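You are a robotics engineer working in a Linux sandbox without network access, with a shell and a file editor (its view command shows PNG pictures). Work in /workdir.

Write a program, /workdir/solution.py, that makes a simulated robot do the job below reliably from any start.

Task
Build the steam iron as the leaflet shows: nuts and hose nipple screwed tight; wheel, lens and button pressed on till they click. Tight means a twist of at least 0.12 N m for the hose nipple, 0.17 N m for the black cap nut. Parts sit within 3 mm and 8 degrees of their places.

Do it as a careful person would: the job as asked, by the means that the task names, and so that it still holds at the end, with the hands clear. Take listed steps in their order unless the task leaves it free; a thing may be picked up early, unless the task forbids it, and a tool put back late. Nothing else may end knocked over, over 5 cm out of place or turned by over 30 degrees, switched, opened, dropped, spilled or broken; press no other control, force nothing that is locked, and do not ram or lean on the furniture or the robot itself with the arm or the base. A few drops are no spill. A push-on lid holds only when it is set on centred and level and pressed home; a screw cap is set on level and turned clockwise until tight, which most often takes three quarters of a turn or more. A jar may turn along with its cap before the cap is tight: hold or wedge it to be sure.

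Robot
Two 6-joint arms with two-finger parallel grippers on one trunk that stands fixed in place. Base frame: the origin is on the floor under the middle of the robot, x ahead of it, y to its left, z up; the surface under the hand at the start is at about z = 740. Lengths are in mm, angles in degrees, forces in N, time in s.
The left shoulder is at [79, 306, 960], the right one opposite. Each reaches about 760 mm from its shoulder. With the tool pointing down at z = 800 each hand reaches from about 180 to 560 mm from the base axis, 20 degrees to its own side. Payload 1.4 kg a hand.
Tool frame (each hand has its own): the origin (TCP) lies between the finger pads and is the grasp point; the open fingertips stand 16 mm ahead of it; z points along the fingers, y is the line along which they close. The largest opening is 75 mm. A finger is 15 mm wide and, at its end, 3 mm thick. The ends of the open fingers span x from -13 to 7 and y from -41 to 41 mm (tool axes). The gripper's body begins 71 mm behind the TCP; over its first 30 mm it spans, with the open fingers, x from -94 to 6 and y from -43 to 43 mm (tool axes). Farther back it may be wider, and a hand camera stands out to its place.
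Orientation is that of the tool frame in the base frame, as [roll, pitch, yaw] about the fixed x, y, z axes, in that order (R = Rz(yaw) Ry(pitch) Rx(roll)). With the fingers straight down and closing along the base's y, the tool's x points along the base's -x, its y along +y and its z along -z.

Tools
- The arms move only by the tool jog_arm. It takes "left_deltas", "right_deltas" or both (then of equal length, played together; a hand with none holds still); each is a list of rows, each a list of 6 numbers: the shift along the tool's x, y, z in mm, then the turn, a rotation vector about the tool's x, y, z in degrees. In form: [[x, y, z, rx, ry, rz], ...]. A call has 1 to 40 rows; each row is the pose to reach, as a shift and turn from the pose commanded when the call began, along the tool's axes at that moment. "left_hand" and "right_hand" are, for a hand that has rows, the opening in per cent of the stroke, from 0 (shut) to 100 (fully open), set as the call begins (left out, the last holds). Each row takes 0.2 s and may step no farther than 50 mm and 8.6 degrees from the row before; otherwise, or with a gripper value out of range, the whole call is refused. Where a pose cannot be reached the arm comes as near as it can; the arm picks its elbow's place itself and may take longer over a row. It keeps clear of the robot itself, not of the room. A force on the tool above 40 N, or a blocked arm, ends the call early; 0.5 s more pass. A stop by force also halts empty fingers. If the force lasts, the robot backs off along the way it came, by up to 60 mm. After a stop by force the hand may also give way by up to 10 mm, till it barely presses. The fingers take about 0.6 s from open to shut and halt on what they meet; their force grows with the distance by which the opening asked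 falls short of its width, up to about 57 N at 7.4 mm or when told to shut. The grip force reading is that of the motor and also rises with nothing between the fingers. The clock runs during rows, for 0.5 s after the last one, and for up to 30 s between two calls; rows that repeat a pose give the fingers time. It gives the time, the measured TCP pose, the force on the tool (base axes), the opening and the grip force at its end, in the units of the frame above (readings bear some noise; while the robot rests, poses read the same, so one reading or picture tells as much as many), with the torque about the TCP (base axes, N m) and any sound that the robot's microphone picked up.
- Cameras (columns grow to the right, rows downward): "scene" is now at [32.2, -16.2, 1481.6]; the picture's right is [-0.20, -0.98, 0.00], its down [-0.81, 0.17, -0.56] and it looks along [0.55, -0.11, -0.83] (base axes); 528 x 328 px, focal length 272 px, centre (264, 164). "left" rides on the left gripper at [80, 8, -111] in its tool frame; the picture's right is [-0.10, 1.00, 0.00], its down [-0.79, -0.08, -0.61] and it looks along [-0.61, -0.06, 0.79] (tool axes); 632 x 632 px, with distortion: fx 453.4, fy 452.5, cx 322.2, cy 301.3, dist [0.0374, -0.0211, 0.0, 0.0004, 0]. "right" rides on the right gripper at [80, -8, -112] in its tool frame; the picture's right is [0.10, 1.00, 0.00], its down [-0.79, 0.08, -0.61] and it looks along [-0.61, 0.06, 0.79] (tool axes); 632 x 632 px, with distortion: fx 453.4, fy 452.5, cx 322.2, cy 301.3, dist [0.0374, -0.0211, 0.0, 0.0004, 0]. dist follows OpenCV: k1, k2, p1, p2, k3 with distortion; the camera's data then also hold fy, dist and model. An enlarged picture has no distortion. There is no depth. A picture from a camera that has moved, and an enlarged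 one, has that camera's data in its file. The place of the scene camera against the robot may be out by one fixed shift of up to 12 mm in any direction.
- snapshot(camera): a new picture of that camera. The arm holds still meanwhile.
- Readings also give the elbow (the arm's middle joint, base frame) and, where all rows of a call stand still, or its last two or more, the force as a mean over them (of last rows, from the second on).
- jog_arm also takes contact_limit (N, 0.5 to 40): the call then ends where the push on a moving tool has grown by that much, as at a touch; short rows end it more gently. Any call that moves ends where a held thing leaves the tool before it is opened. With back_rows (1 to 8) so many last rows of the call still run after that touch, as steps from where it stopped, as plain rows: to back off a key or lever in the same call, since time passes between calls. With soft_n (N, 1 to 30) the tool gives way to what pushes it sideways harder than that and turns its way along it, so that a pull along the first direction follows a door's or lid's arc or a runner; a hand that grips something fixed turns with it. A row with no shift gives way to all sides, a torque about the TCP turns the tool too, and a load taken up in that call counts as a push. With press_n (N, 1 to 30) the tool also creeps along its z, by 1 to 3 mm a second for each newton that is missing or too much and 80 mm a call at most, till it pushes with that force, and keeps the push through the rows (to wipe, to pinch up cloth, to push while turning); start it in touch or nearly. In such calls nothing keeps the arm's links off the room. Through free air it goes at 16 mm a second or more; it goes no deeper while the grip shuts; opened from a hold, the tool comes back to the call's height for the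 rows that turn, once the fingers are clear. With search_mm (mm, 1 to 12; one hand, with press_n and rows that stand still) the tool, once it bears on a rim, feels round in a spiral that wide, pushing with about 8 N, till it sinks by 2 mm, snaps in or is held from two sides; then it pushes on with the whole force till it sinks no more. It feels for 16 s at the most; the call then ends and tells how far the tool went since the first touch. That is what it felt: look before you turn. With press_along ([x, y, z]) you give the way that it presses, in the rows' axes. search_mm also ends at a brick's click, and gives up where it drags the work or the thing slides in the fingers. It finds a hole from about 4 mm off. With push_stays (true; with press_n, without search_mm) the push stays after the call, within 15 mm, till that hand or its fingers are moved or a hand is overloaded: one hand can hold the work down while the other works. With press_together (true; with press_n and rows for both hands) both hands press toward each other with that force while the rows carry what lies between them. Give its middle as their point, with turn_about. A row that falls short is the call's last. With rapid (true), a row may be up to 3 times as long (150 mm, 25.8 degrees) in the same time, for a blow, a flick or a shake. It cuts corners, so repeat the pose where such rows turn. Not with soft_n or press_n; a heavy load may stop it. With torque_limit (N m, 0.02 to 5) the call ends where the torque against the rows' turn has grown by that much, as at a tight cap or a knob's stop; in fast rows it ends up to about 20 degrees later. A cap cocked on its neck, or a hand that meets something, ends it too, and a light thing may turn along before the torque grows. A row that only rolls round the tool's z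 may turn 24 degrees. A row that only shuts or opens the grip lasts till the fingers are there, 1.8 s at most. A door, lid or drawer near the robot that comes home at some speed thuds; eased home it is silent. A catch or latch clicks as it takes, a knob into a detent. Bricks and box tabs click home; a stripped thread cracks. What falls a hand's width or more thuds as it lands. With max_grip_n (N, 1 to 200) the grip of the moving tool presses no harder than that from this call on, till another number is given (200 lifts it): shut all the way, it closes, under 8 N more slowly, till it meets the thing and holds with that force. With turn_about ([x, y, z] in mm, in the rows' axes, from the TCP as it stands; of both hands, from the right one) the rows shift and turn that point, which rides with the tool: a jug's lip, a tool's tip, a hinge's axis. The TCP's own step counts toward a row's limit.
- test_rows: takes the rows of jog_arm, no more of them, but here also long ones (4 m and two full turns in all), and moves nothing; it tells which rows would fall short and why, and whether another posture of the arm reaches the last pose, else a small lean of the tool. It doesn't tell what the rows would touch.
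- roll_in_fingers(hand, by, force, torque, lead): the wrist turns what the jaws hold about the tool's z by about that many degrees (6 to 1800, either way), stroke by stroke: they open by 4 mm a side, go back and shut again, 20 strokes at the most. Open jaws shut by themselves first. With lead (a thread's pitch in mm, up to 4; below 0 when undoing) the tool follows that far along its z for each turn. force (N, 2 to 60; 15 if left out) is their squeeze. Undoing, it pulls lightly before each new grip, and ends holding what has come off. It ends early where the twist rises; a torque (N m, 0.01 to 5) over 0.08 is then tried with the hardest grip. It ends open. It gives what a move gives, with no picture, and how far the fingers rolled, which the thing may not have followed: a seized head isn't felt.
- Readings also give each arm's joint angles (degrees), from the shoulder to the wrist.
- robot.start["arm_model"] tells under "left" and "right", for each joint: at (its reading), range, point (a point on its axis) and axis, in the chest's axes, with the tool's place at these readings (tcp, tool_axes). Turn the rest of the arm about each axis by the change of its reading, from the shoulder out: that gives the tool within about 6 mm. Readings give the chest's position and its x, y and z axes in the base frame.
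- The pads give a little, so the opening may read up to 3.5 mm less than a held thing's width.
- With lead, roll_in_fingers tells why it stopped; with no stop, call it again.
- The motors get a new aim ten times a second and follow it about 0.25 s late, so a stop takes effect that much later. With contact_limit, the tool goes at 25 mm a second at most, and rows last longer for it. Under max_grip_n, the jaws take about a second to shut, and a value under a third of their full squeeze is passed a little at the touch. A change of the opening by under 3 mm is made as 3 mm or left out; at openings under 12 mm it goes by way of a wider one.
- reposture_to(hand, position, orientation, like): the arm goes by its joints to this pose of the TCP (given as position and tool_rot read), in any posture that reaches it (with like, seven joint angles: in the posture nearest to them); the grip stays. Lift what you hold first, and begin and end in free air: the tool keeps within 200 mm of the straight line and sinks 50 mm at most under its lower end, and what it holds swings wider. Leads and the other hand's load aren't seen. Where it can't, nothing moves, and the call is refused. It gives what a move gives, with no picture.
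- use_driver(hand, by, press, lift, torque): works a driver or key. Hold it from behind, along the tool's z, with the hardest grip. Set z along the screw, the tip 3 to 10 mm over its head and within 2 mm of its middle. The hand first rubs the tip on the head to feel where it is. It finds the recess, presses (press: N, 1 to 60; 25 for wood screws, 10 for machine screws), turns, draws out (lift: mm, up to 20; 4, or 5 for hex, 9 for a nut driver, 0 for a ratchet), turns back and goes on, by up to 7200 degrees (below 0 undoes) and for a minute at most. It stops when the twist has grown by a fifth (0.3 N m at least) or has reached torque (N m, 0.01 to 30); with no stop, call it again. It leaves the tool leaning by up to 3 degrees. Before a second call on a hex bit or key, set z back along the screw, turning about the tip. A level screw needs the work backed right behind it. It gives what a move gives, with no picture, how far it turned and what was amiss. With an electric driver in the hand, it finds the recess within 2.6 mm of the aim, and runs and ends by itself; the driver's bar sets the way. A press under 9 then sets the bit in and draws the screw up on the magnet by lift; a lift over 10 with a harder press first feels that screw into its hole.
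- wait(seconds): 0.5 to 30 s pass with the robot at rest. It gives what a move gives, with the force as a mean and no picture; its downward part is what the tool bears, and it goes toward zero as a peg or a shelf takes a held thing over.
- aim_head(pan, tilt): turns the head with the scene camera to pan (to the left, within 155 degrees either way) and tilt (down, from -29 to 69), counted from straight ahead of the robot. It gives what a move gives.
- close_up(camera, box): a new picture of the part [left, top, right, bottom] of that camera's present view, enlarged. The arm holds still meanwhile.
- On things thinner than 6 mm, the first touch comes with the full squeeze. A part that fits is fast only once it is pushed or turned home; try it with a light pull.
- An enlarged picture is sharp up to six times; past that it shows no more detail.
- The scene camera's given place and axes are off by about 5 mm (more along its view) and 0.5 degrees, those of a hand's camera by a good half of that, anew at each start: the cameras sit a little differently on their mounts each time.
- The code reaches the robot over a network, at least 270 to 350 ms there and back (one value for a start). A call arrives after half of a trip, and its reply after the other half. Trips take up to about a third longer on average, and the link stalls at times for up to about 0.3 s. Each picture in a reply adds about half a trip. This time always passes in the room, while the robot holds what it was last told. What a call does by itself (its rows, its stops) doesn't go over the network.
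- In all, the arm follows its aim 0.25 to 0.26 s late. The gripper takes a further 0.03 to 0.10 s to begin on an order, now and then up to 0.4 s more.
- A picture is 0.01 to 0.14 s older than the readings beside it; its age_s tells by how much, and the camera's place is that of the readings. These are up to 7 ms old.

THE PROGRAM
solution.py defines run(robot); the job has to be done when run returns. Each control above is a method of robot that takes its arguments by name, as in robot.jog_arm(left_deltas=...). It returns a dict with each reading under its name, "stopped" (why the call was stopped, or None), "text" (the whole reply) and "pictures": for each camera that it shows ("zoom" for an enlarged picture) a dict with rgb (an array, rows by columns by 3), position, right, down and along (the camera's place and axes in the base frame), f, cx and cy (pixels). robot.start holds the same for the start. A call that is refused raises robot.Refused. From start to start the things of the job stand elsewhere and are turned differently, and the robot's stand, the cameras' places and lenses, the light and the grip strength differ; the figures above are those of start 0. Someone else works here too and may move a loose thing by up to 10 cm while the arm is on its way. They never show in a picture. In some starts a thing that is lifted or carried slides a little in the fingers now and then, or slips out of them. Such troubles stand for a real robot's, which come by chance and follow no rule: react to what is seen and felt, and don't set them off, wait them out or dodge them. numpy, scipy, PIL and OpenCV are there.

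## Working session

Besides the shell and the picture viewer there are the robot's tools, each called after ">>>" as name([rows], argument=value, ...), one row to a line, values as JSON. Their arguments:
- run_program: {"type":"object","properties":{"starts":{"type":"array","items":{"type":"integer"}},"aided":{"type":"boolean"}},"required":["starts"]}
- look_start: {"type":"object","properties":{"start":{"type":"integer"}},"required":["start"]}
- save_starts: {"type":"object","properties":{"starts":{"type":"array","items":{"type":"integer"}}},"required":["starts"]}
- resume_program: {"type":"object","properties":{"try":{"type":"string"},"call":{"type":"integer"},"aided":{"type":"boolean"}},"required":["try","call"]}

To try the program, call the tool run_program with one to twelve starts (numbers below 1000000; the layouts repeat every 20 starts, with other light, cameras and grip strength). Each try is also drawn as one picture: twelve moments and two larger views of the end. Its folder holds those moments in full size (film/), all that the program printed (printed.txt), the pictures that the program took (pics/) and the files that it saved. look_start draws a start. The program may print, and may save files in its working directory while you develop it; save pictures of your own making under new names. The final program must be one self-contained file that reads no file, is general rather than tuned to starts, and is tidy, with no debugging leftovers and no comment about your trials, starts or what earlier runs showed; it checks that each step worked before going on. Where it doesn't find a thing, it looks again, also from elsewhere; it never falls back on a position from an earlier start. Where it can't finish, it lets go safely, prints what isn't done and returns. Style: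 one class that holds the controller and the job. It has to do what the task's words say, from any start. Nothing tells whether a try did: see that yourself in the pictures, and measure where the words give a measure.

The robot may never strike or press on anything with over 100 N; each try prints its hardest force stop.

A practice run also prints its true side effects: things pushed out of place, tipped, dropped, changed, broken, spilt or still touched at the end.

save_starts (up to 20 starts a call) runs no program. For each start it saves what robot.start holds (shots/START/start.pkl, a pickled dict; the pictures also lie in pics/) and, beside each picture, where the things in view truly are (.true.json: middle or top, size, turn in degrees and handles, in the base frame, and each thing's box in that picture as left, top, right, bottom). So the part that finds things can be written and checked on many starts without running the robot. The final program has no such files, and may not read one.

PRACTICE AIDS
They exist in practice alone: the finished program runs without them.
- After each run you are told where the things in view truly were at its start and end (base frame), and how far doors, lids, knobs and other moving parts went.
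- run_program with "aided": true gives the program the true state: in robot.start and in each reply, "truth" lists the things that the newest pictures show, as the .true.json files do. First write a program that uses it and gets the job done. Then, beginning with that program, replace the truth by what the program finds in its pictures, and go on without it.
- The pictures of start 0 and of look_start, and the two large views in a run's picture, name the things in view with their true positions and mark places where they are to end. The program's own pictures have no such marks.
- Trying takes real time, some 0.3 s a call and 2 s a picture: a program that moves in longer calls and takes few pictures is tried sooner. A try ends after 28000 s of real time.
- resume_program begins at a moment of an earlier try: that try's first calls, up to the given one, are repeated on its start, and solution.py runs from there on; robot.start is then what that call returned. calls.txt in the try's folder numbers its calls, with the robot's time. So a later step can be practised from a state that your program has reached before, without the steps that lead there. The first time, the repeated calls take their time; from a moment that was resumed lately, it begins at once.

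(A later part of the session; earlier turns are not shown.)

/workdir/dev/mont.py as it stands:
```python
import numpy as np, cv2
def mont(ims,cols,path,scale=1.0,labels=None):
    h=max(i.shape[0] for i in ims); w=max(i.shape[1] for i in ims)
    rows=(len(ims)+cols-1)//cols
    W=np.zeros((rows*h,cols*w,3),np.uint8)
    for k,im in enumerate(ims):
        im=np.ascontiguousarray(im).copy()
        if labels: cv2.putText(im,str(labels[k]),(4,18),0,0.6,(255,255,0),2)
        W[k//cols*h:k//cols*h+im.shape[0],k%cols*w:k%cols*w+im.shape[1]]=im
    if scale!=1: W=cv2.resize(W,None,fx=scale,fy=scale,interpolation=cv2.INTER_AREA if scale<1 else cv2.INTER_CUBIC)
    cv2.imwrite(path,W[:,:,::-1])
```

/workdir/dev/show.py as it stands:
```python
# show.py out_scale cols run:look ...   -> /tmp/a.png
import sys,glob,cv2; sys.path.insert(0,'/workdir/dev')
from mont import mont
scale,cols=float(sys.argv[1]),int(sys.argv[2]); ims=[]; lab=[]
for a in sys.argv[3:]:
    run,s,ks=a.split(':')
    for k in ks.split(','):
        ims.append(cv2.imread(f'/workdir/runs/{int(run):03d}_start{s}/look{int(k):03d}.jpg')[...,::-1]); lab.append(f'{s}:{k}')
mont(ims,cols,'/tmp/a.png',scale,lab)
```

```bash
cd /workdir && python3 dev/show.py 0.7 1 16:19:58,59,62; grep -n 'snap\|entered\|seated' runs/016_start19/log.txt runs/016_start5/log.txt runs/016_start0/log.txt runs/016_start12/log.txt| grep -i 'snap\|wheel\|lens\|button' | cut -c1-200
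```

```text
runs/016_start19/log.txt:334: 569.5 c316 entered wheel -0.32 [ 0.92  1.43  9.53  0.36 -0.06 -0.  ]
runs/016_start19/log.txt:368: 621.3 c350 entered wheel -0.53 [-1.65 -1.38  9.75  0.55 -0.09  0.61]
runs/016_start19/log.txt:380: 638.2 c362 entered wheel -1.19 [-1.09  0.32 10.39  0.03 -0.01  0.02]
runs/016_start19/log.txt:386: 663.6 c369 entered wheel -2.52 [ 0.82 -0.65 11.71 -0.42 -0.58  0.09]
runs/016_start19/log.txt:400: 686.4 c383 entered wheel -2.73 [-0.32 -0.29 11.92 -0.48 -0.15  0.08]
runs/016_start19/log.txt:422: 720.2 c405 entered wheel -3.14 [-0.16  0.14 12.33 -0.21 -0.44  0.28]
runs/016_start19/log.txt:437: 739.5 c420 entered wheel -3.26 [-0.56 -0.13 12.45 -0.19 -0.11  0.19]
runs/016_start19/log.txt:443: 764.5 c427 entered wheel -3.41 [ 1.58  0.11 12.57 -1.   -0.02  0.49]
runs/016_start5/log.txt:339: 605.4 c338 entered wheel -0.08 [-0.63 -0.66  9.29 -0.23  0.3   0.2 ]
runs/016_start5/log.txt:348: 615.1 c347 entered wheel -0.19 [-0.15 -0.43  9.39 -0.3  -0.05 -0.18]
runs/016_start5/log.txt:357: 625.0 c356 entered wheel -0.30 [-0.07 -0.71  9.51 -0.41 -0.16 -0.38]
runs/016_start5/log.txt:359: 636.5 c358    text jog_arm the left tool went since the first touch: [-0.6, 0.5, -0.9] | heard: snap | stopped in row 10 (left hand): it sank and bears again, or is held f
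runs/016_start5/log.txt:363: 639.4 c363 entered wheel 4.68 [-0.37 -0.98  4.53 -0.56  0.09  0.36]
runs/016_start5/log.txt:364: 645.8 c365 seated wheel 2.92 True
runs/016_start5/log.txt:402: 705.8 c403 entered lens 2.04 [ 1.01 -0.29  5.96 -0.52 -0.37 -0.08]
runs/016_start5/log.txt:412: 717.6 c413 entered lens 3.01 [ 0.84  0.14  4.99 -0.21  0.02 -0.09]
runs/016_start5/log.txt:413: 722.7 c414    text jog_arm heard: snap
runs/016_start5/log.txt:414: 723.8 c415 seated lens -0.92 True
runs/016_start0/log.txt:506: 915.8 c521 entered wheel 4.57 [ 0.17 -0.4   4.63  0.17  0.03  0.07]
runs/016_start0/log.txt:507: 921.4 c522    text jog_arm heard: snap
runs/016_start0/log.txt:508: 922.5 c523 seated wheel 1.54 True
runs/016_start0/log.txt:538: 969.9 c553 entered lens 4.08 [ 0.32 -0.08  3.92 -0.29 -0.1   0.01]
runs/016_start0/log.txt:539: 975.1 c554    text jog_arm heard: snap
runs/016_start0/log.txt:540: 976.2 c555 seated lens 0.54 True
runs/016_start0/log.txt:1202:2309.1 c1185 entered button 4.43 [ 0.37  0.35  3.57 -0.44  0.27 -0.47]
runs/016_start0/log.txt:1203:2314.5 c1186    text jog_arm heard: snap
runs/016_start0/log.txt:1204:2315.6 c1187 seated button 0.08 True
runs/016_start12/log.txt:347: 616.2 c331    text jog_arm heard: snap
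runs/016_start12/log.txt:351: 616.2 c334 entered wheel 4.96 [-1.2  -0.41  4.24 -0.13  0.05 -0.06]
runs/016_start12/log.txt:352: 622.8 c336 seated wheel 2.48 True
runs/016_start12/log.txt:380: 665.9 c364 entered lens 5.18 [ 0.51  0.55  2.83 -0.07  0.11  0.08]
runs/016_start12/log.txt:381: 671.4 c365    text jog_arm heard: snap
runs/016_start12/log.txt:382: 672.6 c366 seated lens -0.74 True
runs/016_start12/log.txt:974:1933.6 c943 entered button 6.11 [ 0.72  1.51  1.9  -0.2  -0.13  0.22]
runs/016_start12/log.txt:975:1939.5 c944    text jog_arm heard: snap
runs/016_start12/log.txt:976:1940.7 c945 seated button -2.72 True
```

View /tmp/a.png

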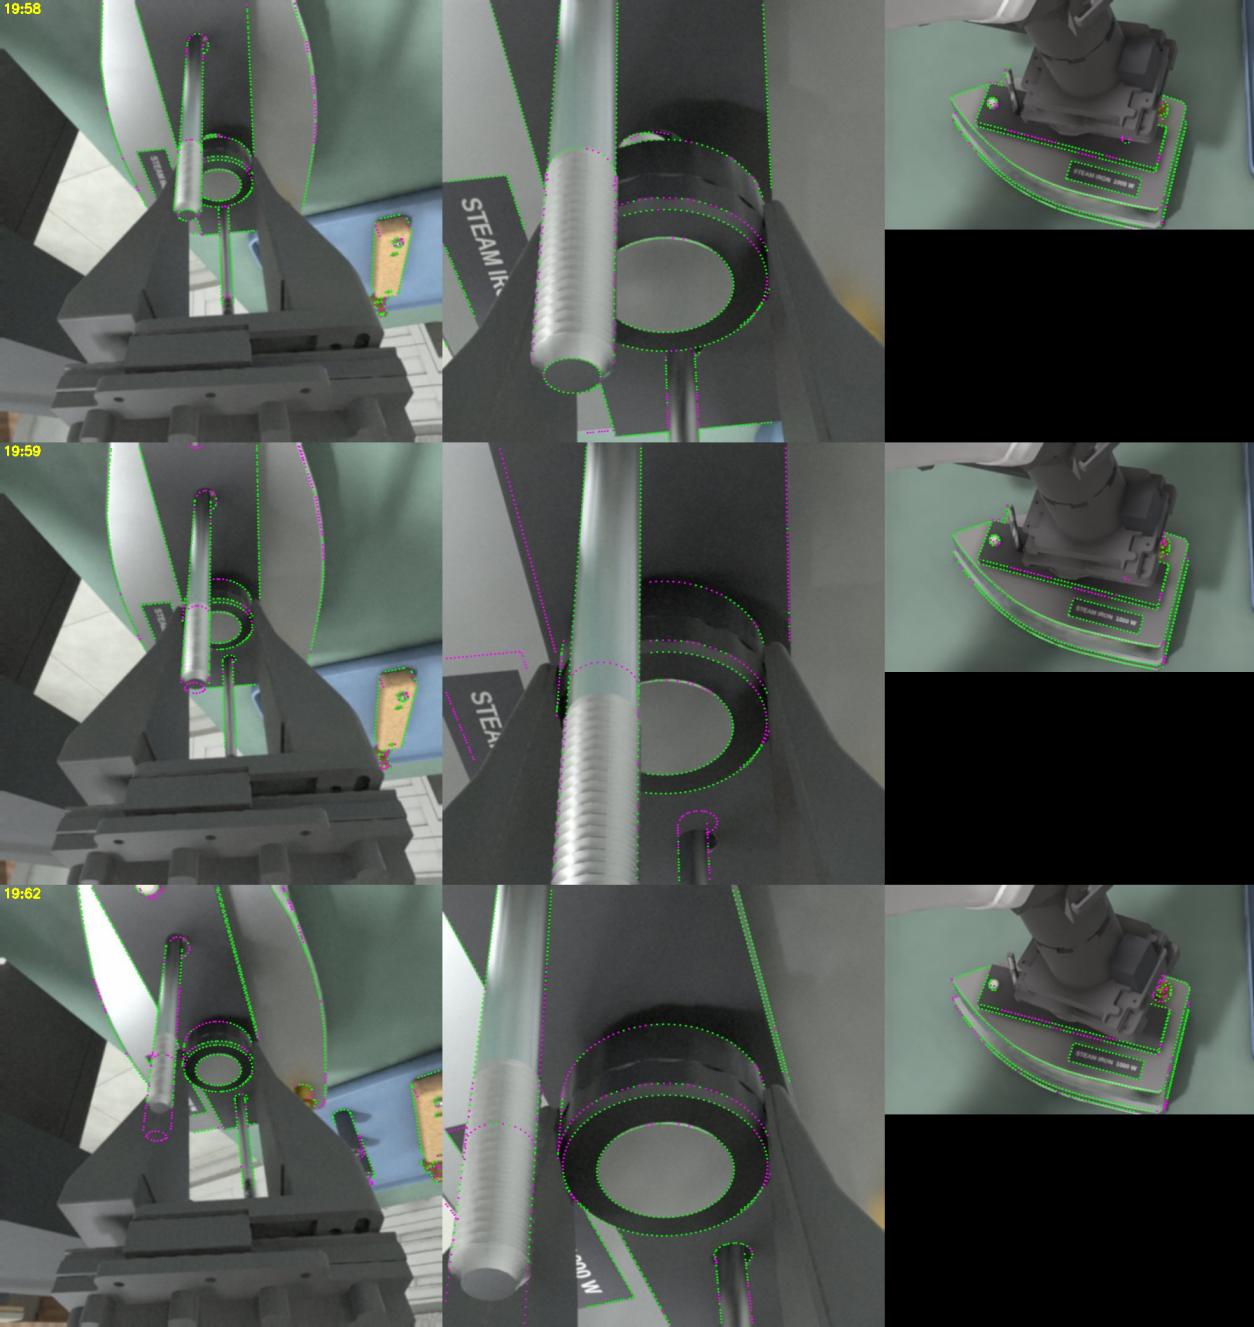

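```bash
cd /workdir && python3 dev/show.py 0.72 1 16:13:67,68,72
```

```text
(no output)
```

View /tmp/a.png

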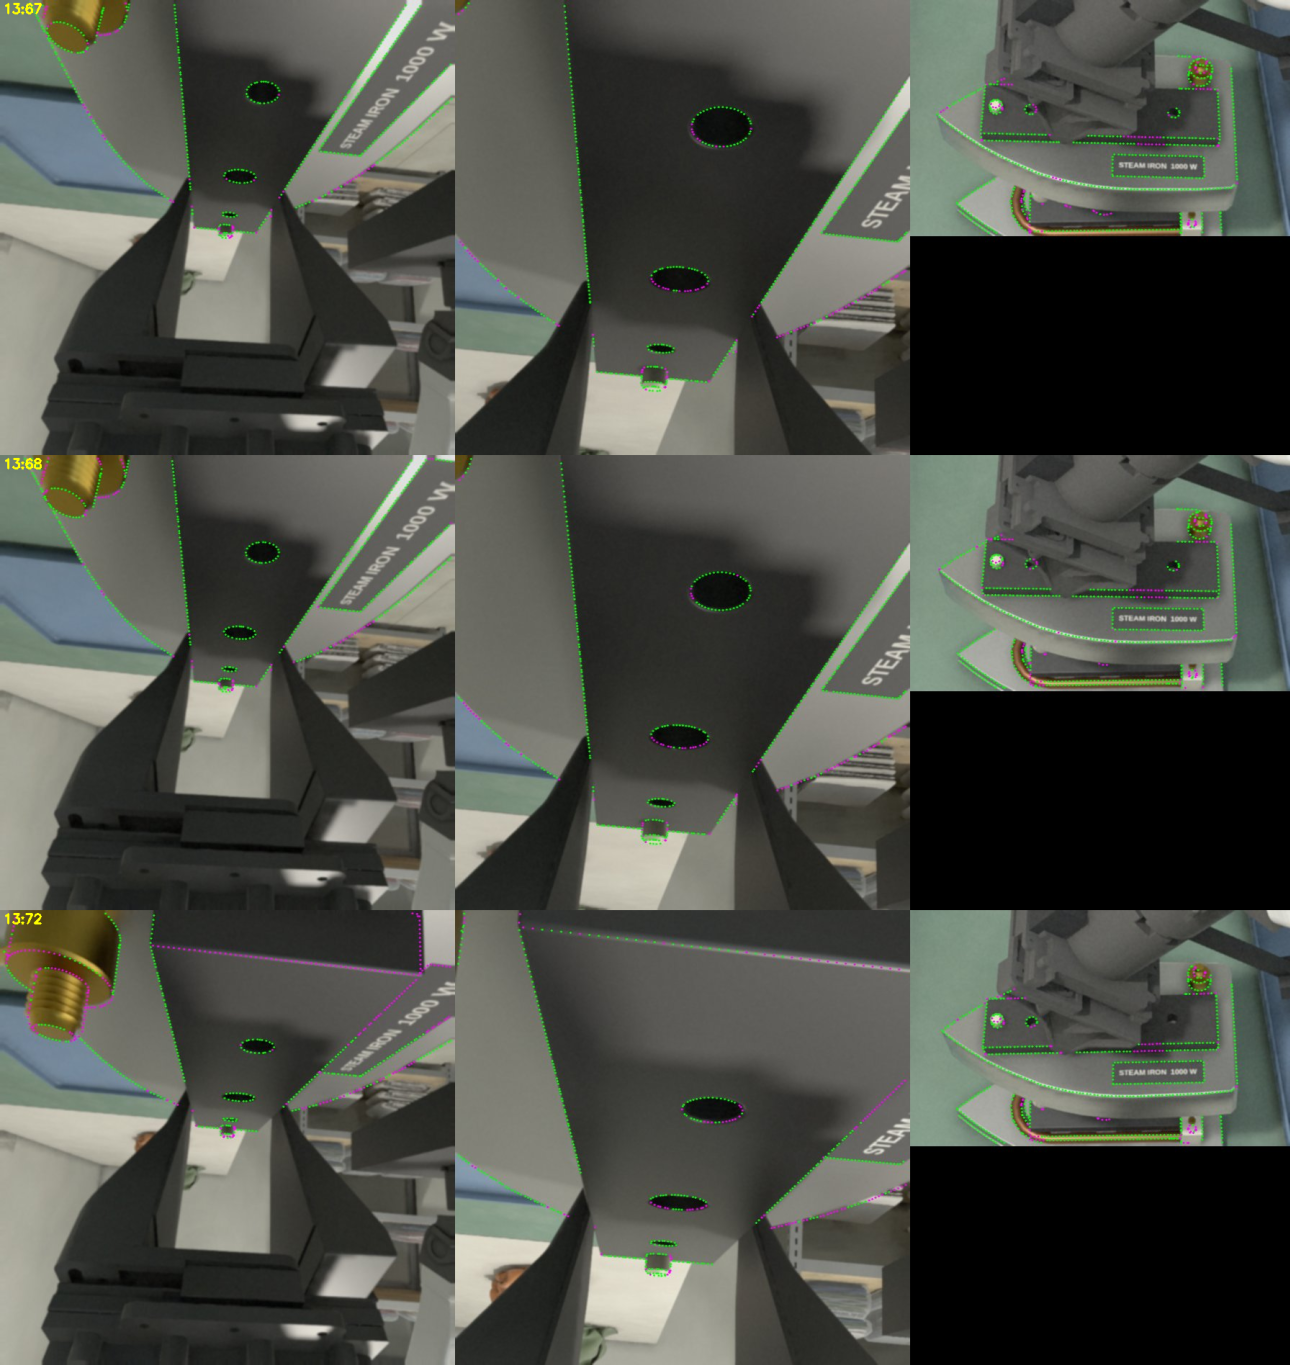

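```bash
cd /workdir && ls && wc -l src/*.py && cat mk.sh res.sh && cat src/a_geom.py src/b_shapes.py
```

```text
dev
mk.sh
pics
res.sh
runs
shots
solution.py
src
src_v1
src_v2
start0
   166 src/a_geom.py
    92 src/b_shapes.py
   260 src/c_vision.py
    28 src/d_gripper.py
    61 src/e_parts.py
   197 src/f_survey.py
   145 src/g_plan.py
   846 src/h_robot.py
   137 src/z_dev.py
  1932 total
#!/bin/bash
# ./mk.sh -> dev build ; ./mk.sh final -> clean build
cd /workdir
if [ "$1" = final ]; then cat src/[a-y]_*.py | grep -v '#dev$' > solution.py; else cat src/[a-z]_*.py > solution.py; [ -n "$1" ] && echo "$1" >> solution.py; fi
python3 -c "import ast;ast.parse(open('solution.py').read())" && wc -l solution.py
#!/bin/bash
# ./res.sh "python text" run:start:step ...   -> dev build with those states embedded
cd /workdir; ./mk.sh "$1"; shift
python3 - "$@" <<'P'
import sys,glob,base64,zlib
out=[]
for a in sys.argv[1:]:
    r,s,k=a.split(':')
    f=sorted(glob.glob(f'runs/{int(r):03d}_start{s}/state_{int(k):02d}_c*.pkl'),key=lambda f:int(f.split('_c')[-1][:-4]))[-1]; print(f)
    out.append(base64.b64encode(zlib.compress(open(f,'rb').read())).decode())
open('solution.py','a').write('\nSTATES = %r\n'%out)
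P
"""Builds the steam iron with two soft arms, guided by shape models that are fitted to camera pictures."""
import contextlib
import functools
import itertools
import re

import cv2
import numpy as np
from scipy.linalg import block_diag
from scipy.spatial import ConvexHull
from scipy.spatial.distance import cdist
from scipy.spatial.transform import Rotation

# ----------------------------------------------------------------------------- poses and arms (mm, radians)

SIDE = {'left': 1.0, 'right': -1.0}
UPPER_ARM, FOREARM, FOREARM_BEND, WRIST = 264.0, 252.24, np.radians(13.76), 74.0
HAND = np.array([43.7, 0.0, 166.2])
JOINT_LOW = np.radians([-135, -75, 28, -84, -78, -114])
JOINT_HIGH = np.radians([135, 112, 165, 84, 78, 114])
UP = np.array([0.0, 0.0, 1.0])


def turn(axis, angle):
    """Rotation matrix about the x, y or z axis (0, 1, 2)."""
    i, j = (axis + 1) % 3, (axis + 2) % 3
    R = np.eye(3)
    R[i, i] = R[j, j] = np.cos(angle)
    R[j, i] = np.sin(angle)
    R[i, j] = -R[j, i]
    return R


def pose(p=(0, 0, 0), R=None):
    T = np.eye(4)
    T[:3, 3] = p
    if R is not None:
        T[:3, :3] = R
    return T


def level(p, yaw):
    return pose(p, turn(2, yaw))


def inverse(T):
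    return pose(-T[:3, :3].T @ T[:3, 3], T[:3, :3].T)


def apply(T, points):
    return np.asarray(points, float) @ T[:3, :3].T + T[:3, 3]


def twist_pose(twist):
    return pose(twist[:3], Rotation.from_rotvec(twist[3:]).as_matrix())


def pose_twist(T):
    return np.r_[T[:3, 3], Rotation.from_matrix(T[:3, :3]).as_rotvec()]


def yaw_of(T):
    return np.arctan2(T[1, 0], T[0, 0])


def lean_of(T):
    return np.arccos(np.clip(T[2, 2], -1, 1))


def wrap(angle):
    return (angle + np.pi) % (2 * np.pi) - np.pi


def unit(v):
    return v / np.maximum(np.linalg.norm(v, axis=-1, keepdims=True), 1e-12)


def tool_pose(p, yaw, tilt=0.0):
    """Fingers down with the camera looking along yaw; tilt swings the fingertips that way."""
    return pose(p, turn(2, yaw) @ turn(1, np.pi - tilt))


def arm_base(hand):
    return np.array([60.0, 300.0 * SIDE[hand], 960.1])


def bearing(hand, p):
    d = np.asarray(p)[:2] - arm_base(hand)[:2]
    return np.arctan2(d[1], d[0])


def forward(hand, q):
    links = np.array([UPPER_ARM, FOREARM, WRIST])
    pitch = np.array([q[1], q[1] + q[2] - FOREARM_BEND, q[1] + q[2] + q[3]])
    swing = turn(2, q[0])
    R = swing @ turn(1, pitch[2]) @ turn(0, q[4]) @ turn(2, q[5])
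    return pose(arm_base(hand) + swing @ [20 + links @ np.sin(pitch), 0, links @ np.cos(pitch)] + R @ HAND, R)


def joints(hand, T):
    """Joint angles for tool poses; the arm is taken as stretched where a pose lies too far."""
    R = T[..., :3, :3]
    x, y, z = np.moveaxis(T[..., :3, 3] - R @ HAND - arm_base(hand), -1, 0)
    swing = np.arctan2(y, x)
    c, s = np.cos(swing)[..., None], np.sin(swing)[..., None]
    ahead, aside = c * R[..., 0, :] + s * R[..., 1, :], c * R[..., 1, :] - s * R[..., 0, :]
    pitch = np.arctan2(ahead[..., 2], R[..., 2, 2]) % (2 * np.pi)
    r, z = np.hypot(x, y) - 20 - WRIST * np.sin(pitch), z - WRIST * np.cos(pitch)
    bend = np.arccos(np.clip((r * r + z * z - UPPER_ARM ** 2 - FOREARM ** 2) / (2 * UPPER_ARM * FOREARM), -1, 1))
    shoulder = np.arctan2(r, z) - np.arctan2(FOREARM * np.sin(bend), UPPER_ARM + FOREARM * np.cos(bend))
    elbow = bend + FOREARM_BEND
    return np.stack([swing, shoulder, elbow, pitch - shoulder - elbow,
                     -np.arcsin(np.clip(aside[..., 2], -1, 1)), np.arctan2(aside[..., 0], aside[..., 1])], -1)


def strain(q):
    """Grows from 0 as joints come near their limits, and is infinite beyond them."""
    room = np.minimum(q - JOINT_LOW, JOINT_HIGH - q) / np.radians([10, 10, 22, 10, 10, 14])
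    return np.where(room < 0, np.inf, 3 * np.clip(1 - room, 0, 1) ** 2).sum(-1)


def lifted(T, height):
    return pose((0, 0, height)) @ T


def swung(hand, T, height):
    """T raised by the shoulder joint alone."""
    shoulder = level(arm_base(hand), joints(hand, T)[0]) @ pose((20, 0, 0))
    local = inverse(shoulder) @ T
    return shoulder @ pose(R=turn(1, -height / local[0, 3])) @ local


def gap(A, B):
    """The shift and the turn from pose A to pose B, along the base's axes."""
    return np.r_[B[:3, 3] - A[:3, 3], Rotation.from_matrix(B[:3, :3] @ A[:3, :3].T).as_rotvec()]


def nudged(T, change):
    return pose(T[:3, 3] + change[:3], Rotation.from_rotvec(change[3:]).as_matrix() @ T[:3, :3])


def span(change):
    """The length of a shift or, if that takes longer, of a turn."""
    return max(np.linalg.norm(change[:3]), 330 * np.linalg.norm(change[3:]))


def line(A, B):
    change = gap(A, B)
    return [nudged(A, share * change) for share in np.linspace(0, 1, int(span(change) / 8) + 2)]


def slopes(function, x):
    """How the pose that function gives shifts and turns with each of its arguments."""
    T = function(x)
    return np.array([gap(T, function(x + step)) for step in 1e-4 * np.eye(len(x))]).T / 1e-4


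def paced(hand, path, speed, last):
    """Picks a joint goal for each row from a dense path: speed mm apart at most, slowing to last at the end."""
    tools = [forward(hand, q) for q in path]
    lengths = np.cumsum([0] + [span(gap(A, B)) + 1e-6 for A, B in zip(tools, tools[1:])])
    marks, step = [lengths[-1]], last
    while marks[-1] > 1.2 * step:
        marks.append(marks[-1] - step)
        step = min(1.7 * step, speed, 6 + 0.45 * marks[-1])
    return list(np.array([np.interp(marks[::-1], lengths, angles) for angles in np.transpose(path)]).T)


# ----------------------------------------------------------------------------- shapes

def line_samples(a, b):
    count = max(int(np.linalg.norm(b - a) / 0.7 + 0.37), 1)
    return a + np.outer((np.arange(count) + 0.5) / count, b - a), np.tile(unit(b - a), (count, 1))


def make_shape(points=(), directions=(), cones=(), hulls=()):
    """Edge samples, cone pieces (for contours), convex solids (for hiding and clearance) and points on their edges."""
    solids, skin = [], [np.zeros((0, 3))]
    for corners in hulls:
        hull = ConvexHull(corners)
        planes = np.unique(hull.equations.round(5), axis=0)
        centre = (np.min(corners, 0) + np.max(corners, 0)) / 2
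        solids.append((planes[:, :3], planes[:, 3], centre, np.linalg.norm(corners - centre, axis=1).max()))
        for face, others, plane in zip(hull.simplices, hull.neighbors, hull.equations):
            for k in np.flatnonzero(hull.equations[others, :3] @ plane[:3] < 0.999):
                a, b = corners[np.delete(face, k)]
                skin.append(np.linspace(a, b, int(np.linalg.norm(b - a) / 4) + 2))
    skin = np.vstack(skin)
    return {'points': np.reshape(points, (-1, 3)), 'directions': np.reshape(directions, (-1, 3)), 'cones': list(cones),
            'solids': solids, 'skin': skin[np.unique(np.round(skin / 3), axis=0, return_index=True)[1]], 'margin': 0.6}


def join(*shapes, margin=0.6):
    joined = {key: np.vstack([s[key] for s in shapes]) for key in ('points', 'directions', 'skin')}
    return dict(joined, margin=margin, **{key: [x for s in shapes for x in s[key]] for key in ('cones', 'solids')})


def wire(corners, closed=False):
    corners = np.asarray(corners, float)
    ends = np.roll(corners, -1, 0) if closed else corners[1:]
    lines = [line_samples(a, b) for a, b in zip(corners, ends)]
    return make_shape(*(np.vstack([line[k] for line in lines]) for k in (0, 1)))


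def circle(r, z, count, x=0.0, y=0.0):
    angle = np.arange(count) * 2 * np.pi / count
    return np.c_[x + r * np.cos(angle), y + r * np.sin(angle), np.full(count, z)]


def ring(r, z, x=0.0, y=0.0):
    count = 24 + 12 * int(r / 1.9 + 0.37)
    return make_shape(circle(r, z, count, x, y), np.cross(UP, circle(1, 0, count)))


def lathe(profile, x=0.0, y=0.0, creases=None):
    """A turned piece from its (radius, height) profile; creases picks the corners that show as rings."""
    rings = [ring(*profile[k], x, y) for k in (range(len(profile)) if creases is None else creases)]
    walls = [(a, b) for a, b in zip(profile, profile[1:]) if b[1] - a[1] > 0.3]
    return join(*rings, make_shape(cones=[(pose((x, y, 0)), a, b) for a, b in walls],
                                   hulls=[np.vstack([circle(*a, 20, x, y), circle(*b, 20, x, y)]) for a, b in walls]))


def rod(a, b, r):
    a, b = np.asarray(a, float), np.asarray(b, float)
    axis, length = unit(b - a), np.linalg.norm(b - a)
    T = pose(a, np.c_[UP, np.cross(axis, UP), axis])
    return make_shape(cones=[(T, (r, 0), (r, length))],
                      hulls=[apply(T, np.vstack([circle(r, 0, 12), circle(r, length, 12)]))])


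def raised(outline, z):
    return np.c_[outline, np.full(len(outline), z)]


def mirrored(half):
    """A closed outline from its half with y >= 0."""
    return np.array(list(half) + [(x, -y) for x, y in half[::-1] if y > 0], float)


def slab(outline, z0, z1, foot=True, uprights=()):
    top, bottom = raised(outline, z1), raised(outline, z0)
    return join(wire(top, True), *([wire(bottom, True)] if foot else []),
                *(wire([bottom[k], top[k]]) for k in uprights), make_shape(hulls=[np.vstack([top, bottom])]))


def block(x0, x1, half, z0, z1, foot=True):
    return slab(mirrored([(x0, half), (x1, half)]), z0, z1, foot, range(4))


def bar(x0, x1, half, height, radius):
    """A box with rounded edges, of which only the contours show."""
    low, high = np.array([x0, -half, 0]) + radius, np.array([x1, half, height]) - radius
    corners = np.array([(x, y, z) for z in (low[2], high[2])
                        for x, y in ((low[0], low[1]), (high[0], low[1]), (high[0], high[1]), (low[0], high[1]))])
    rods = [rod(corners[k], corners[k // 4 * 4 + (k + 1) % 4], radius) for k in range(8)]
    uprights = [lathe([(radius, low[2]), (radius, high[2])], x, y, ()) for x, y, _ in corners[:4]]
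    ball = radius * unit(np.array([(x, y, z) for x in (-1, 0, 1) for y in (-1, 0, 1) for z in (-1, 0, 1)], float))
    return make_shape(cones=join(*rods, *uprights)['cones'], hulls=[(corners[:, None] + ball).reshape(-1, 3)])
```

```bash
cd /workdir && cat src/c_vision.py src/d_gripper.py
```

```text
# ----------------------------------------------------------------------------- fitting shapes to pictures

def world_pose(frames, name):
    """frames maps a name to (parent, pose in the parent); the base frame is None."""
    if name is None:
        return np.eye(4)
    parent, T = frames[name]
    return world_pose(frames, parent) @ T


def lineage(frames, name):
    return [] if name is None else [name] + lineage(frames, frames[name][0])


def make_view(picture, frame):
    """An undistorted picture with its colour gradients; frame names its camera."""
    f, centre = np.array([picture['f'], picture.get('fy', picture['f'])]), np.array([picture['cx'], picture['cy']]) - 0.5
    image = np.asarray(picture['rgb'], np.float32)
    if 'dist' in picture:
        lens = np.array([[f[0], 0, centre[0]], [0, f[1], centre[1]], [0, 0, 1]])
        maps = cv2.initUndistortRectifyMap(lens, np.asarray(picture['dist'], float), None, lens, image.shape[1::-1], cv2.CV_32FC2)
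        image = sample(image, maps[0])
    image = cv2.GaussianBlur(image, (0, 0), 1.0)
    gx, gy = (cv2.Sobel(image, cv2.CV_32F, dx, 1 - dx, scale=1 / 8) for dx in (1, 0))
    noise = float(np.median(np.sqrt((gx * gx).sum(2))))
    return {'frame': frame, 'image': image, 'gx': gx, 'gy': gy, 'floor': max(3.0 * noise, 0.8), 'f': f, 'centre': centre}


def project(view, camera, points):
    local = (np.asarray(points, float) - camera[:3, 3]) @ camera[:3, :3]
    return view['centre'] + view['f'] * local[..., :2] / np.maximum(local[..., 2:], 1e-3), local


def sample(image, uv):
    return cv2.remap(image, uv[..., 0].astype(np.float32), uv[..., 1].astype(np.float32), cv2.INTER_LINEAR,
                     borderMode=cv2.BORDER_REPLICATE)


def outline_of(shape, eye):
    """Points and directions of a shape's creases and of its contours as seen from eye."""
    points, directions = [shape['points']], [shape['directions']]
    for T, (r0, z0), (r1, z1) in shape['cones']:
        e = (eye - T[:3, 3]) @ T[:3, :3]
        cosine = (r0 + (r1 - r0) / (z1 - z0) * (e[2] - z0)) / max(np.hypot(e[0], e[1]), 1e-6)
        if abs(cosine) < 1:
            for angle in np.arctan2(e[1], e[0]) + np.array([-1, 1]) * np.arccos(cosine):
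                c, s = np.cos(angle), np.sin(angle)
                p, d = line_samples(*apply(T, [(r0 * c, r0 * s, z0), (r1 * c, r1 * s, z1)]))
                points.append(p)
                directions.append(d)
    return np.vstack(points), np.vstack(directions)


def blocked(shape, eye, points, margin):
    """Which points lie behind one of the shape's convex solids, these grown by margin."""
    hidden = np.zeros(len(points), bool)
    rays = points - eye
    for normals, offsets, centre, radius in shape['solids']:
        along = np.clip(rays @ (centre - eye) / (rays * rays).sum(1), 0, 1)
        near = np.flatnonzero(~hidden & (np.linalg.norm(eye + along[:, None] * rays - centre, axis=1) < radius + margin))
        if len(near) and (normals @ eye + offsets).max() > margin:
            slope = rays[near] @ normals.T
            t = (margin - offsets - normals @ eye) / np.where(np.abs(slope) < 1e-9, 1e-9, slope)
            hidden[near] = np.where(slope < 0, t, 0).max(1).clip(0) < np.where(slope >= 0, t, 1).min(1).clip(None, 1)
    return hidden


def hidden_points(frames, shapes, eye, points, own=None):
    """Which world points the bodies hide from eye; what may shift against own hides a little more."""
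    hidden = np.zeros(len(points), bool)
    for name, shape in shapes.items():
        back = inverse(world_pose(frames, name))
        together = own is not None and lineage(frames, name)[-1] == lineage(frames, own)[-1]
        margin = -0.15 if together else shape['margin']
        hidden[~hidden] = blocked(shape, apply(back, eye), apply(back, points[~hidden]), margin)
    return hidden


def model_edges(frames, shapes, view, name, spacing=5.0):
    """The visible edge samples of a body, thinned out: their points and directions in its own frame."""
    camera, T = world_pose(frames, view['frame']), world_pose(frames, name)
    points, directions = outline_of(shapes[name], apply(inverse(T), camera[:3, 3]))
    uv, local = project(view, camera, apply(T, points))
    height, width = view['image'].shape[:2]
    keep = np.flatnonzero((local[:, 2] > 20) & (uv > 4).all(1) & (uv < [width - 5, height - 5]).all(1))
    keep = keep[~hidden_points(frames, shapes, camera[:3, 3], apply(T, points[keep]), name)]
    step = project(view, camera, apply(T, points[keep] + 0.1 * directions[keep]))[0] - uv[keep]
    travelled = np.cumsum(np.minimum(np.linalg.norm(np.diff(uv[keep], axis=0, prepend=0), axis=1), spacing))
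    first = np.diff(travelled // spacing, prepend=-1) > 0
    keep = keep[first & (np.linalg.norm(step, axis=1) * local[keep, 2] > 0.03 * view['f'][0])]
    return points[keep], directions[keep]


def edge_geometry(frames, view, name, points, directions):
    """Pixels, pixel normals, world points and the pixel shift along the normal for each mm that a point moves."""
    camera, T = world_pose(frames, view['frame']), world_pose(frames, name)
    world = apply(T, points)
    uv, local = project(view, camera, world)
    tangent = unit(project(view, camera, apply(T, points + 0.1 * directions))[0] - uv)
    normal = np.c_[-tangent[:, 1], tangent[:, 0]]
    scaled = normal * view['f'] / local[:, 2:]
    lever = np.c_[scaled, -(scaled * local[:, :2]).sum(1) / local[:, 2]] @ camera[:3, :3].T
    return uv, normal, world, lever


def edge_candidates(view, uv, normal, reach):
    """Offsets along each normal at which the picture has an edge of that direction, and how clear it is (0 to 1)."""
    steps = np.arange(-reach - 1.0, reach + 2.0)
    tangent = np.c_[normal[:, 1], -normal[:, 0]]
    line = uv[:, None] + steps[None, :, None] * normal[:, None]
    gx, gy = (sum(sample(view[g], line + k * tangent[:, None]) for k in (-1.5, 0, 1.5)) / 3 for g in ('gx', 'gy'))
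    across, along = (np.linalg.norm(gx * v[:, None, None, 0] + gy * v[:, None, None, 1], axis=2)
                     for v in (normal, tangent))
    before, here, after = across[:, :-2], across[:, 1:-1], across[:, 2:]
    peak = (here > before) & (here >= after) & (here > view['floor']) & (along[:, 1:-1] < 0.5 * here)
    offsets = steps[1:-1] + np.where(peak, 0.5 * (before - after) / np.minimum(before - 2 * here + after, -1e-6), 0)
    return offsets, peak * (here - view['floor']) / (here + 2.0 * view['floor'])


def edge_maps(view):
    """Half-size maps of how clear an edge is, for eight directions of its normal."""
    if 'maps' not in view:
        gx, gy = (cv2.resize(view[g], None, fx=0.5, fy=0.5, interpolation=cv2.INTER_AREA) for g in ('gx', 'gy'))
        xx, xy, yy = (gx * gx).sum(2), (gx * gy).sum(2), (gy * gy).sum(2)
        strength = np.sqrt(xx + yy)
        clear = np.clip(strength - 0.7 * view['floor'], 0, None) / (strength + 2.0 * view['floor'])
        direction = np.arctan2(2 * xy, xx - yy)
        maps = [clear * np.clip(np.cos(direction - k * np.pi / 4), 0, 1) ** 4 for k in range(8)]
        view['maps'] = [cv2.GaussianBlur(m, (0, 0), 0.8) - 0.7 * cv2.GaussianBlur(m, (0, 0), 4.0) for m in maps]
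    return view['maps']


def best_shift(view, uv, normal, reach, spins, growths):
    """Shifts, spins and scales the samples till they lie best on edges; gives the score and the pixels moved so."""
    r = int(reach / 2) + 1
    pad = 2 * r + 90
    maps = [np.pad(m, pad) for m in edge_maps(view)]
    stride = len(uv) // 400 + 1
    middle, best = uv.mean(0), (-np.inf, uv)
    distance = np.hypot(*np.mgrid[-r:r + 1, -r:r + 1]) / r
    for spin, growth in itertools.product(spins, growths):
        moved = middle + (1 + growth) * (uv - middle) @ turn(2, spin)[:2, :2].T
        bins = np.round((np.arctan2(normal[:, 1], normal[:, 0]) + spin) * 8 / np.pi).astype(int) % 8
        score = np.zeros((2 * r + 1, 2 * r + 1), np.float32)
        for k, (u, v) in zip(bins[::stride], np.round((moved[::stride] - 0.5) / 2).astype(int) + pad):
            score += maps[k][v - r:v + r + 1, u - r:u + r + 1]
        score *= (1 - 0.2 * distance ** 2) / len(bins[::stride])
        v, u = np.unravel_index(score.argmax(), score.shape)
        if score[v, u] > best[0]:
            best = (score[v, u], moved + 2.0 * np.array([u - r, v - r]))
    return best


def edge_jacobian(frames, free, view, name, world, lever):
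    """How the samples move along their normals with the twists of the free frames."""
    J = np.zeros((len(world), 6 * len(free)))
    for k, frame in enumerate(free):
        sign = (frame in lineage(frames, name)) - (frame in lineage(frames, view['frame']))
        if sign:
            T = world_pose(frames, frame)
            J[:, 6 * k:6 * k + 6] = sign * np.c_[lever @ T[:3, :3], np.cross(world - T[:3, 3], lever) @ T[:3, :3]]
    return J


def spread(*sizes):
    """A covariance from three spreads in mm and three in degrees."""
    return np.diag(np.r_[sizes[:3], np.radians(sizes[3:])] ** 2 + 1e-10)


# The widths within which an edge counts, in pixels and in mm, narrowing from round to round.
ROUNDS = ((6.0, 0.8), (3.5, 0.5), (2.0, 0.2), (1.2, 0.08))


def fit(frames, shapes, sights, free, searches=()):
    """Moves the free frames so that the bodies' edges lie on those of the pictures.

    sights lists (view, body); free maps a frame to the covariance of its present pose, in its own axes;
    searches lists (view, bodies) that are first matched as a whole, one after the other, as far as they are unsure.
    Gives the new frames, the share and number of samples on an edge for each sight, and the new covariances.
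    """
    start, frames = frames, dict(frames)
    prior = block_diag(*(np.linalg.inv(doubt) for doubt in free.values()))
    state, doubt = np.zeros(len(prior)), np.linalg.inv(prior)

    def solve(rows):
        H, g = prior, -prior @ state
        for J, target, weight in rows:
            H = H + J.T @ (J * weight[:, None])
            g = g + J.T @ (target * weight)
        return np.linalg.solve(H, g), np.linalg.inv(H)

    def advance(step):
        state[:] += step
        for k, frame in enumerate(free):
            frames[frame] = (start[frame][0], start[frame][1] @ twist_pose(state[6 * k:6 * k + 6]))

    def linearise(view, name, edges):
        uv, normal, world, lever = edge_geometry(frames, view, name, *edges)
        return uv, normal, edge_jacobian(frames, free, view, name, world, lever), np.linalg.norm(lever, axis=1)

    goals = {}
    for view, names in searches:
        seen = [(name, model_edges(frames, shapes, view, name)) for name in names]
        if sum(len(edges[0]) for _, edges in seen) <= 12:
            continue
        uv, normal, J, _ = map(np.concatenate, zip(*(linearise(view, name, edges) for name, edges in seen)))
        arm = uv - uv.mean(0)
        plane = np.c_[normal, arm[:, 0] * normal[:, 1] - arm[:, 1] * normal[:, 0], (arm * normal).sum(1)]
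        moves = np.linalg.solve(plane.T @ plane + np.diag([1, 1, 1e4, 1e4]), plane.T @ J)
        unsure = 3 * np.sqrt(np.diag(moves @ doubt @ moves.T))
        steps = np.arange(-6, 7) / np.linalg.norm(arm, axis=1).max() * 4
        score, moved = best_shift(view, uv, normal, np.clip(unsure[:2].max(), 8, 130),
                                  steps[np.abs(steps) <= unsure[2]], steps[np.abs(steps) <= min(0.8 * unsure[3], 0.15)])
        if score < 0.05:
            continue
        for (name, edges), goal in zip(seen, np.split(moved, np.cumsum([len(edges[0]) for _, edges in seen]))):
            goals[id(view), name] = (view, name, edges, goal, min(20 / len(uv), 0.5) / (1 if len(names) == 1 else 10))
        for _ in range(2):
            rows = []
            for seen_in, name, edges, goal, weight in goals.values():
                uv, normal, J, scale = linearise(seen_in, name, edges)
                rows.append((J, ((goal - uv) * normal).sum(1), weight / (9 + scale ** 2)))
            step, doubt = solve(rows)
            advance(step)

    for pixels, mm in ROUNDS:
        seen = [model_edges(frames, shapes, view, name) for view, name in sights]
        for _ in range(4):
            found = []
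            for (view, name), edges in zip(sights, seen):
                uv, normal, J, scale = linearise(view, name, edges)
                width = np.hypot(pixels, mm * scale)
                candidates = edge_candidates(view, uv, normal, int(2.5 * width.max()) + 2) if len(uv) else (J, J)
                found.append((J, *candidates, width, scale))
            step = np.zeros(len(state))
            for _ in range(3):
                rows, support = [], []
                for J, offsets, clarity, width, scale in found:
                    match = clarity * np.exp(-0.5 * ((offsets - (J @ step)[:, None]) / width[:, None]) ** 2)
                    total = match.sum(1)
                    share = total / (total + 0.12)
                    target = (match * offsets).sum(1) / np.maximum(total, 1e-9)
                    rows.append((J, target, share / (0.4 * width ** 2 + (0.2 * scale) ** 2)))
                    support.append((float(share.mean()) if len(share) else 0.0, len(share)))
                step, doubt = solve(rows)
            advance(step)
            if all(np.abs(J @ step / width).max(initial=0) < 0.3 for J, _, _, width, _ in found):
                break
    return frames, support, {frame: doubt[6 * k:6 * k + 6, 6 * k:6 * k + 6] for k, frame in enumerate(free)}


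def share_found(frames, sights, support, body):
    """How much of the outline of a body, with all that it bears, lies on edges in the picture that shows it best."""
    totals = {}
    for (view, name), (share, count) in zip(sights, support):
        if body in lineage(frames, name):
            totals[id(view)] = totals.get(id(view), 0) + np.array([share * count, count])
    return max((found / count for found, count in totals.values() if count > 14), default=0.0)


# ----------------------------------------------------------------------------- the gripper (tool frame)

def finger_outline(width):
    """The contours of both fingers as their own camera sees them."""
    fingers = []
    for s in (1, -1):
        outer = [(6.5, s * (width / 2 + y), z) for y, z in ((22.2, -48), (14.7, -30), (7.2, -12), (5.1, 0), (2.5, 14.5))]
        inner = [(x, s * width / 2, z) for x, z in ((6.5, 14.5), (-4.5, 15.5), (-14, 6), (-22, -5), (-30, -18), (-39, -32))]
        fingers.append(wire(outer + inner))
    return join(*fingers)


def cuboid(xs, ys, zs):
    return np.array([(x, y, z) for x in xs for y in ys for z in zs], float)


@functools.lru_cache(None)
def gripper_shape(width):
    """The solids of fingers, carriage, body, wrist and camera."""
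    sections = ((15.5, -5, 2.5), (0, -18, 5.2), (-12, -26, 7.3), (-50, -56, 23), (-66, -94, 23))
    hulls = [np.vstack([cuboid((x, 6.5), (s * width / 2, s * (width / 2 + y)), (z,)) for z, x, y in pair])
             for s in (1, -1) for pair in zip(sections, sections[1:])]
    hulls += [cuboid((-94, 6.5), (-width / 2 - 10, width / 2 + 10), (-63, -75)), cuboid((-94, 6.5), (-44, 44), (-71, -101)),
              np.vstack([circle(35, z, 10, -HAND[0]) for z in (-101, -270)]),
              cuboid((-15, 85), (-15, 15), (-114, -140)), cuboid((67, 108), (-23, 23), (-100, -142))]
    return dict(make_shape(hulls=hulls), skin=np.vstack(hulls), margin=1.0)
```

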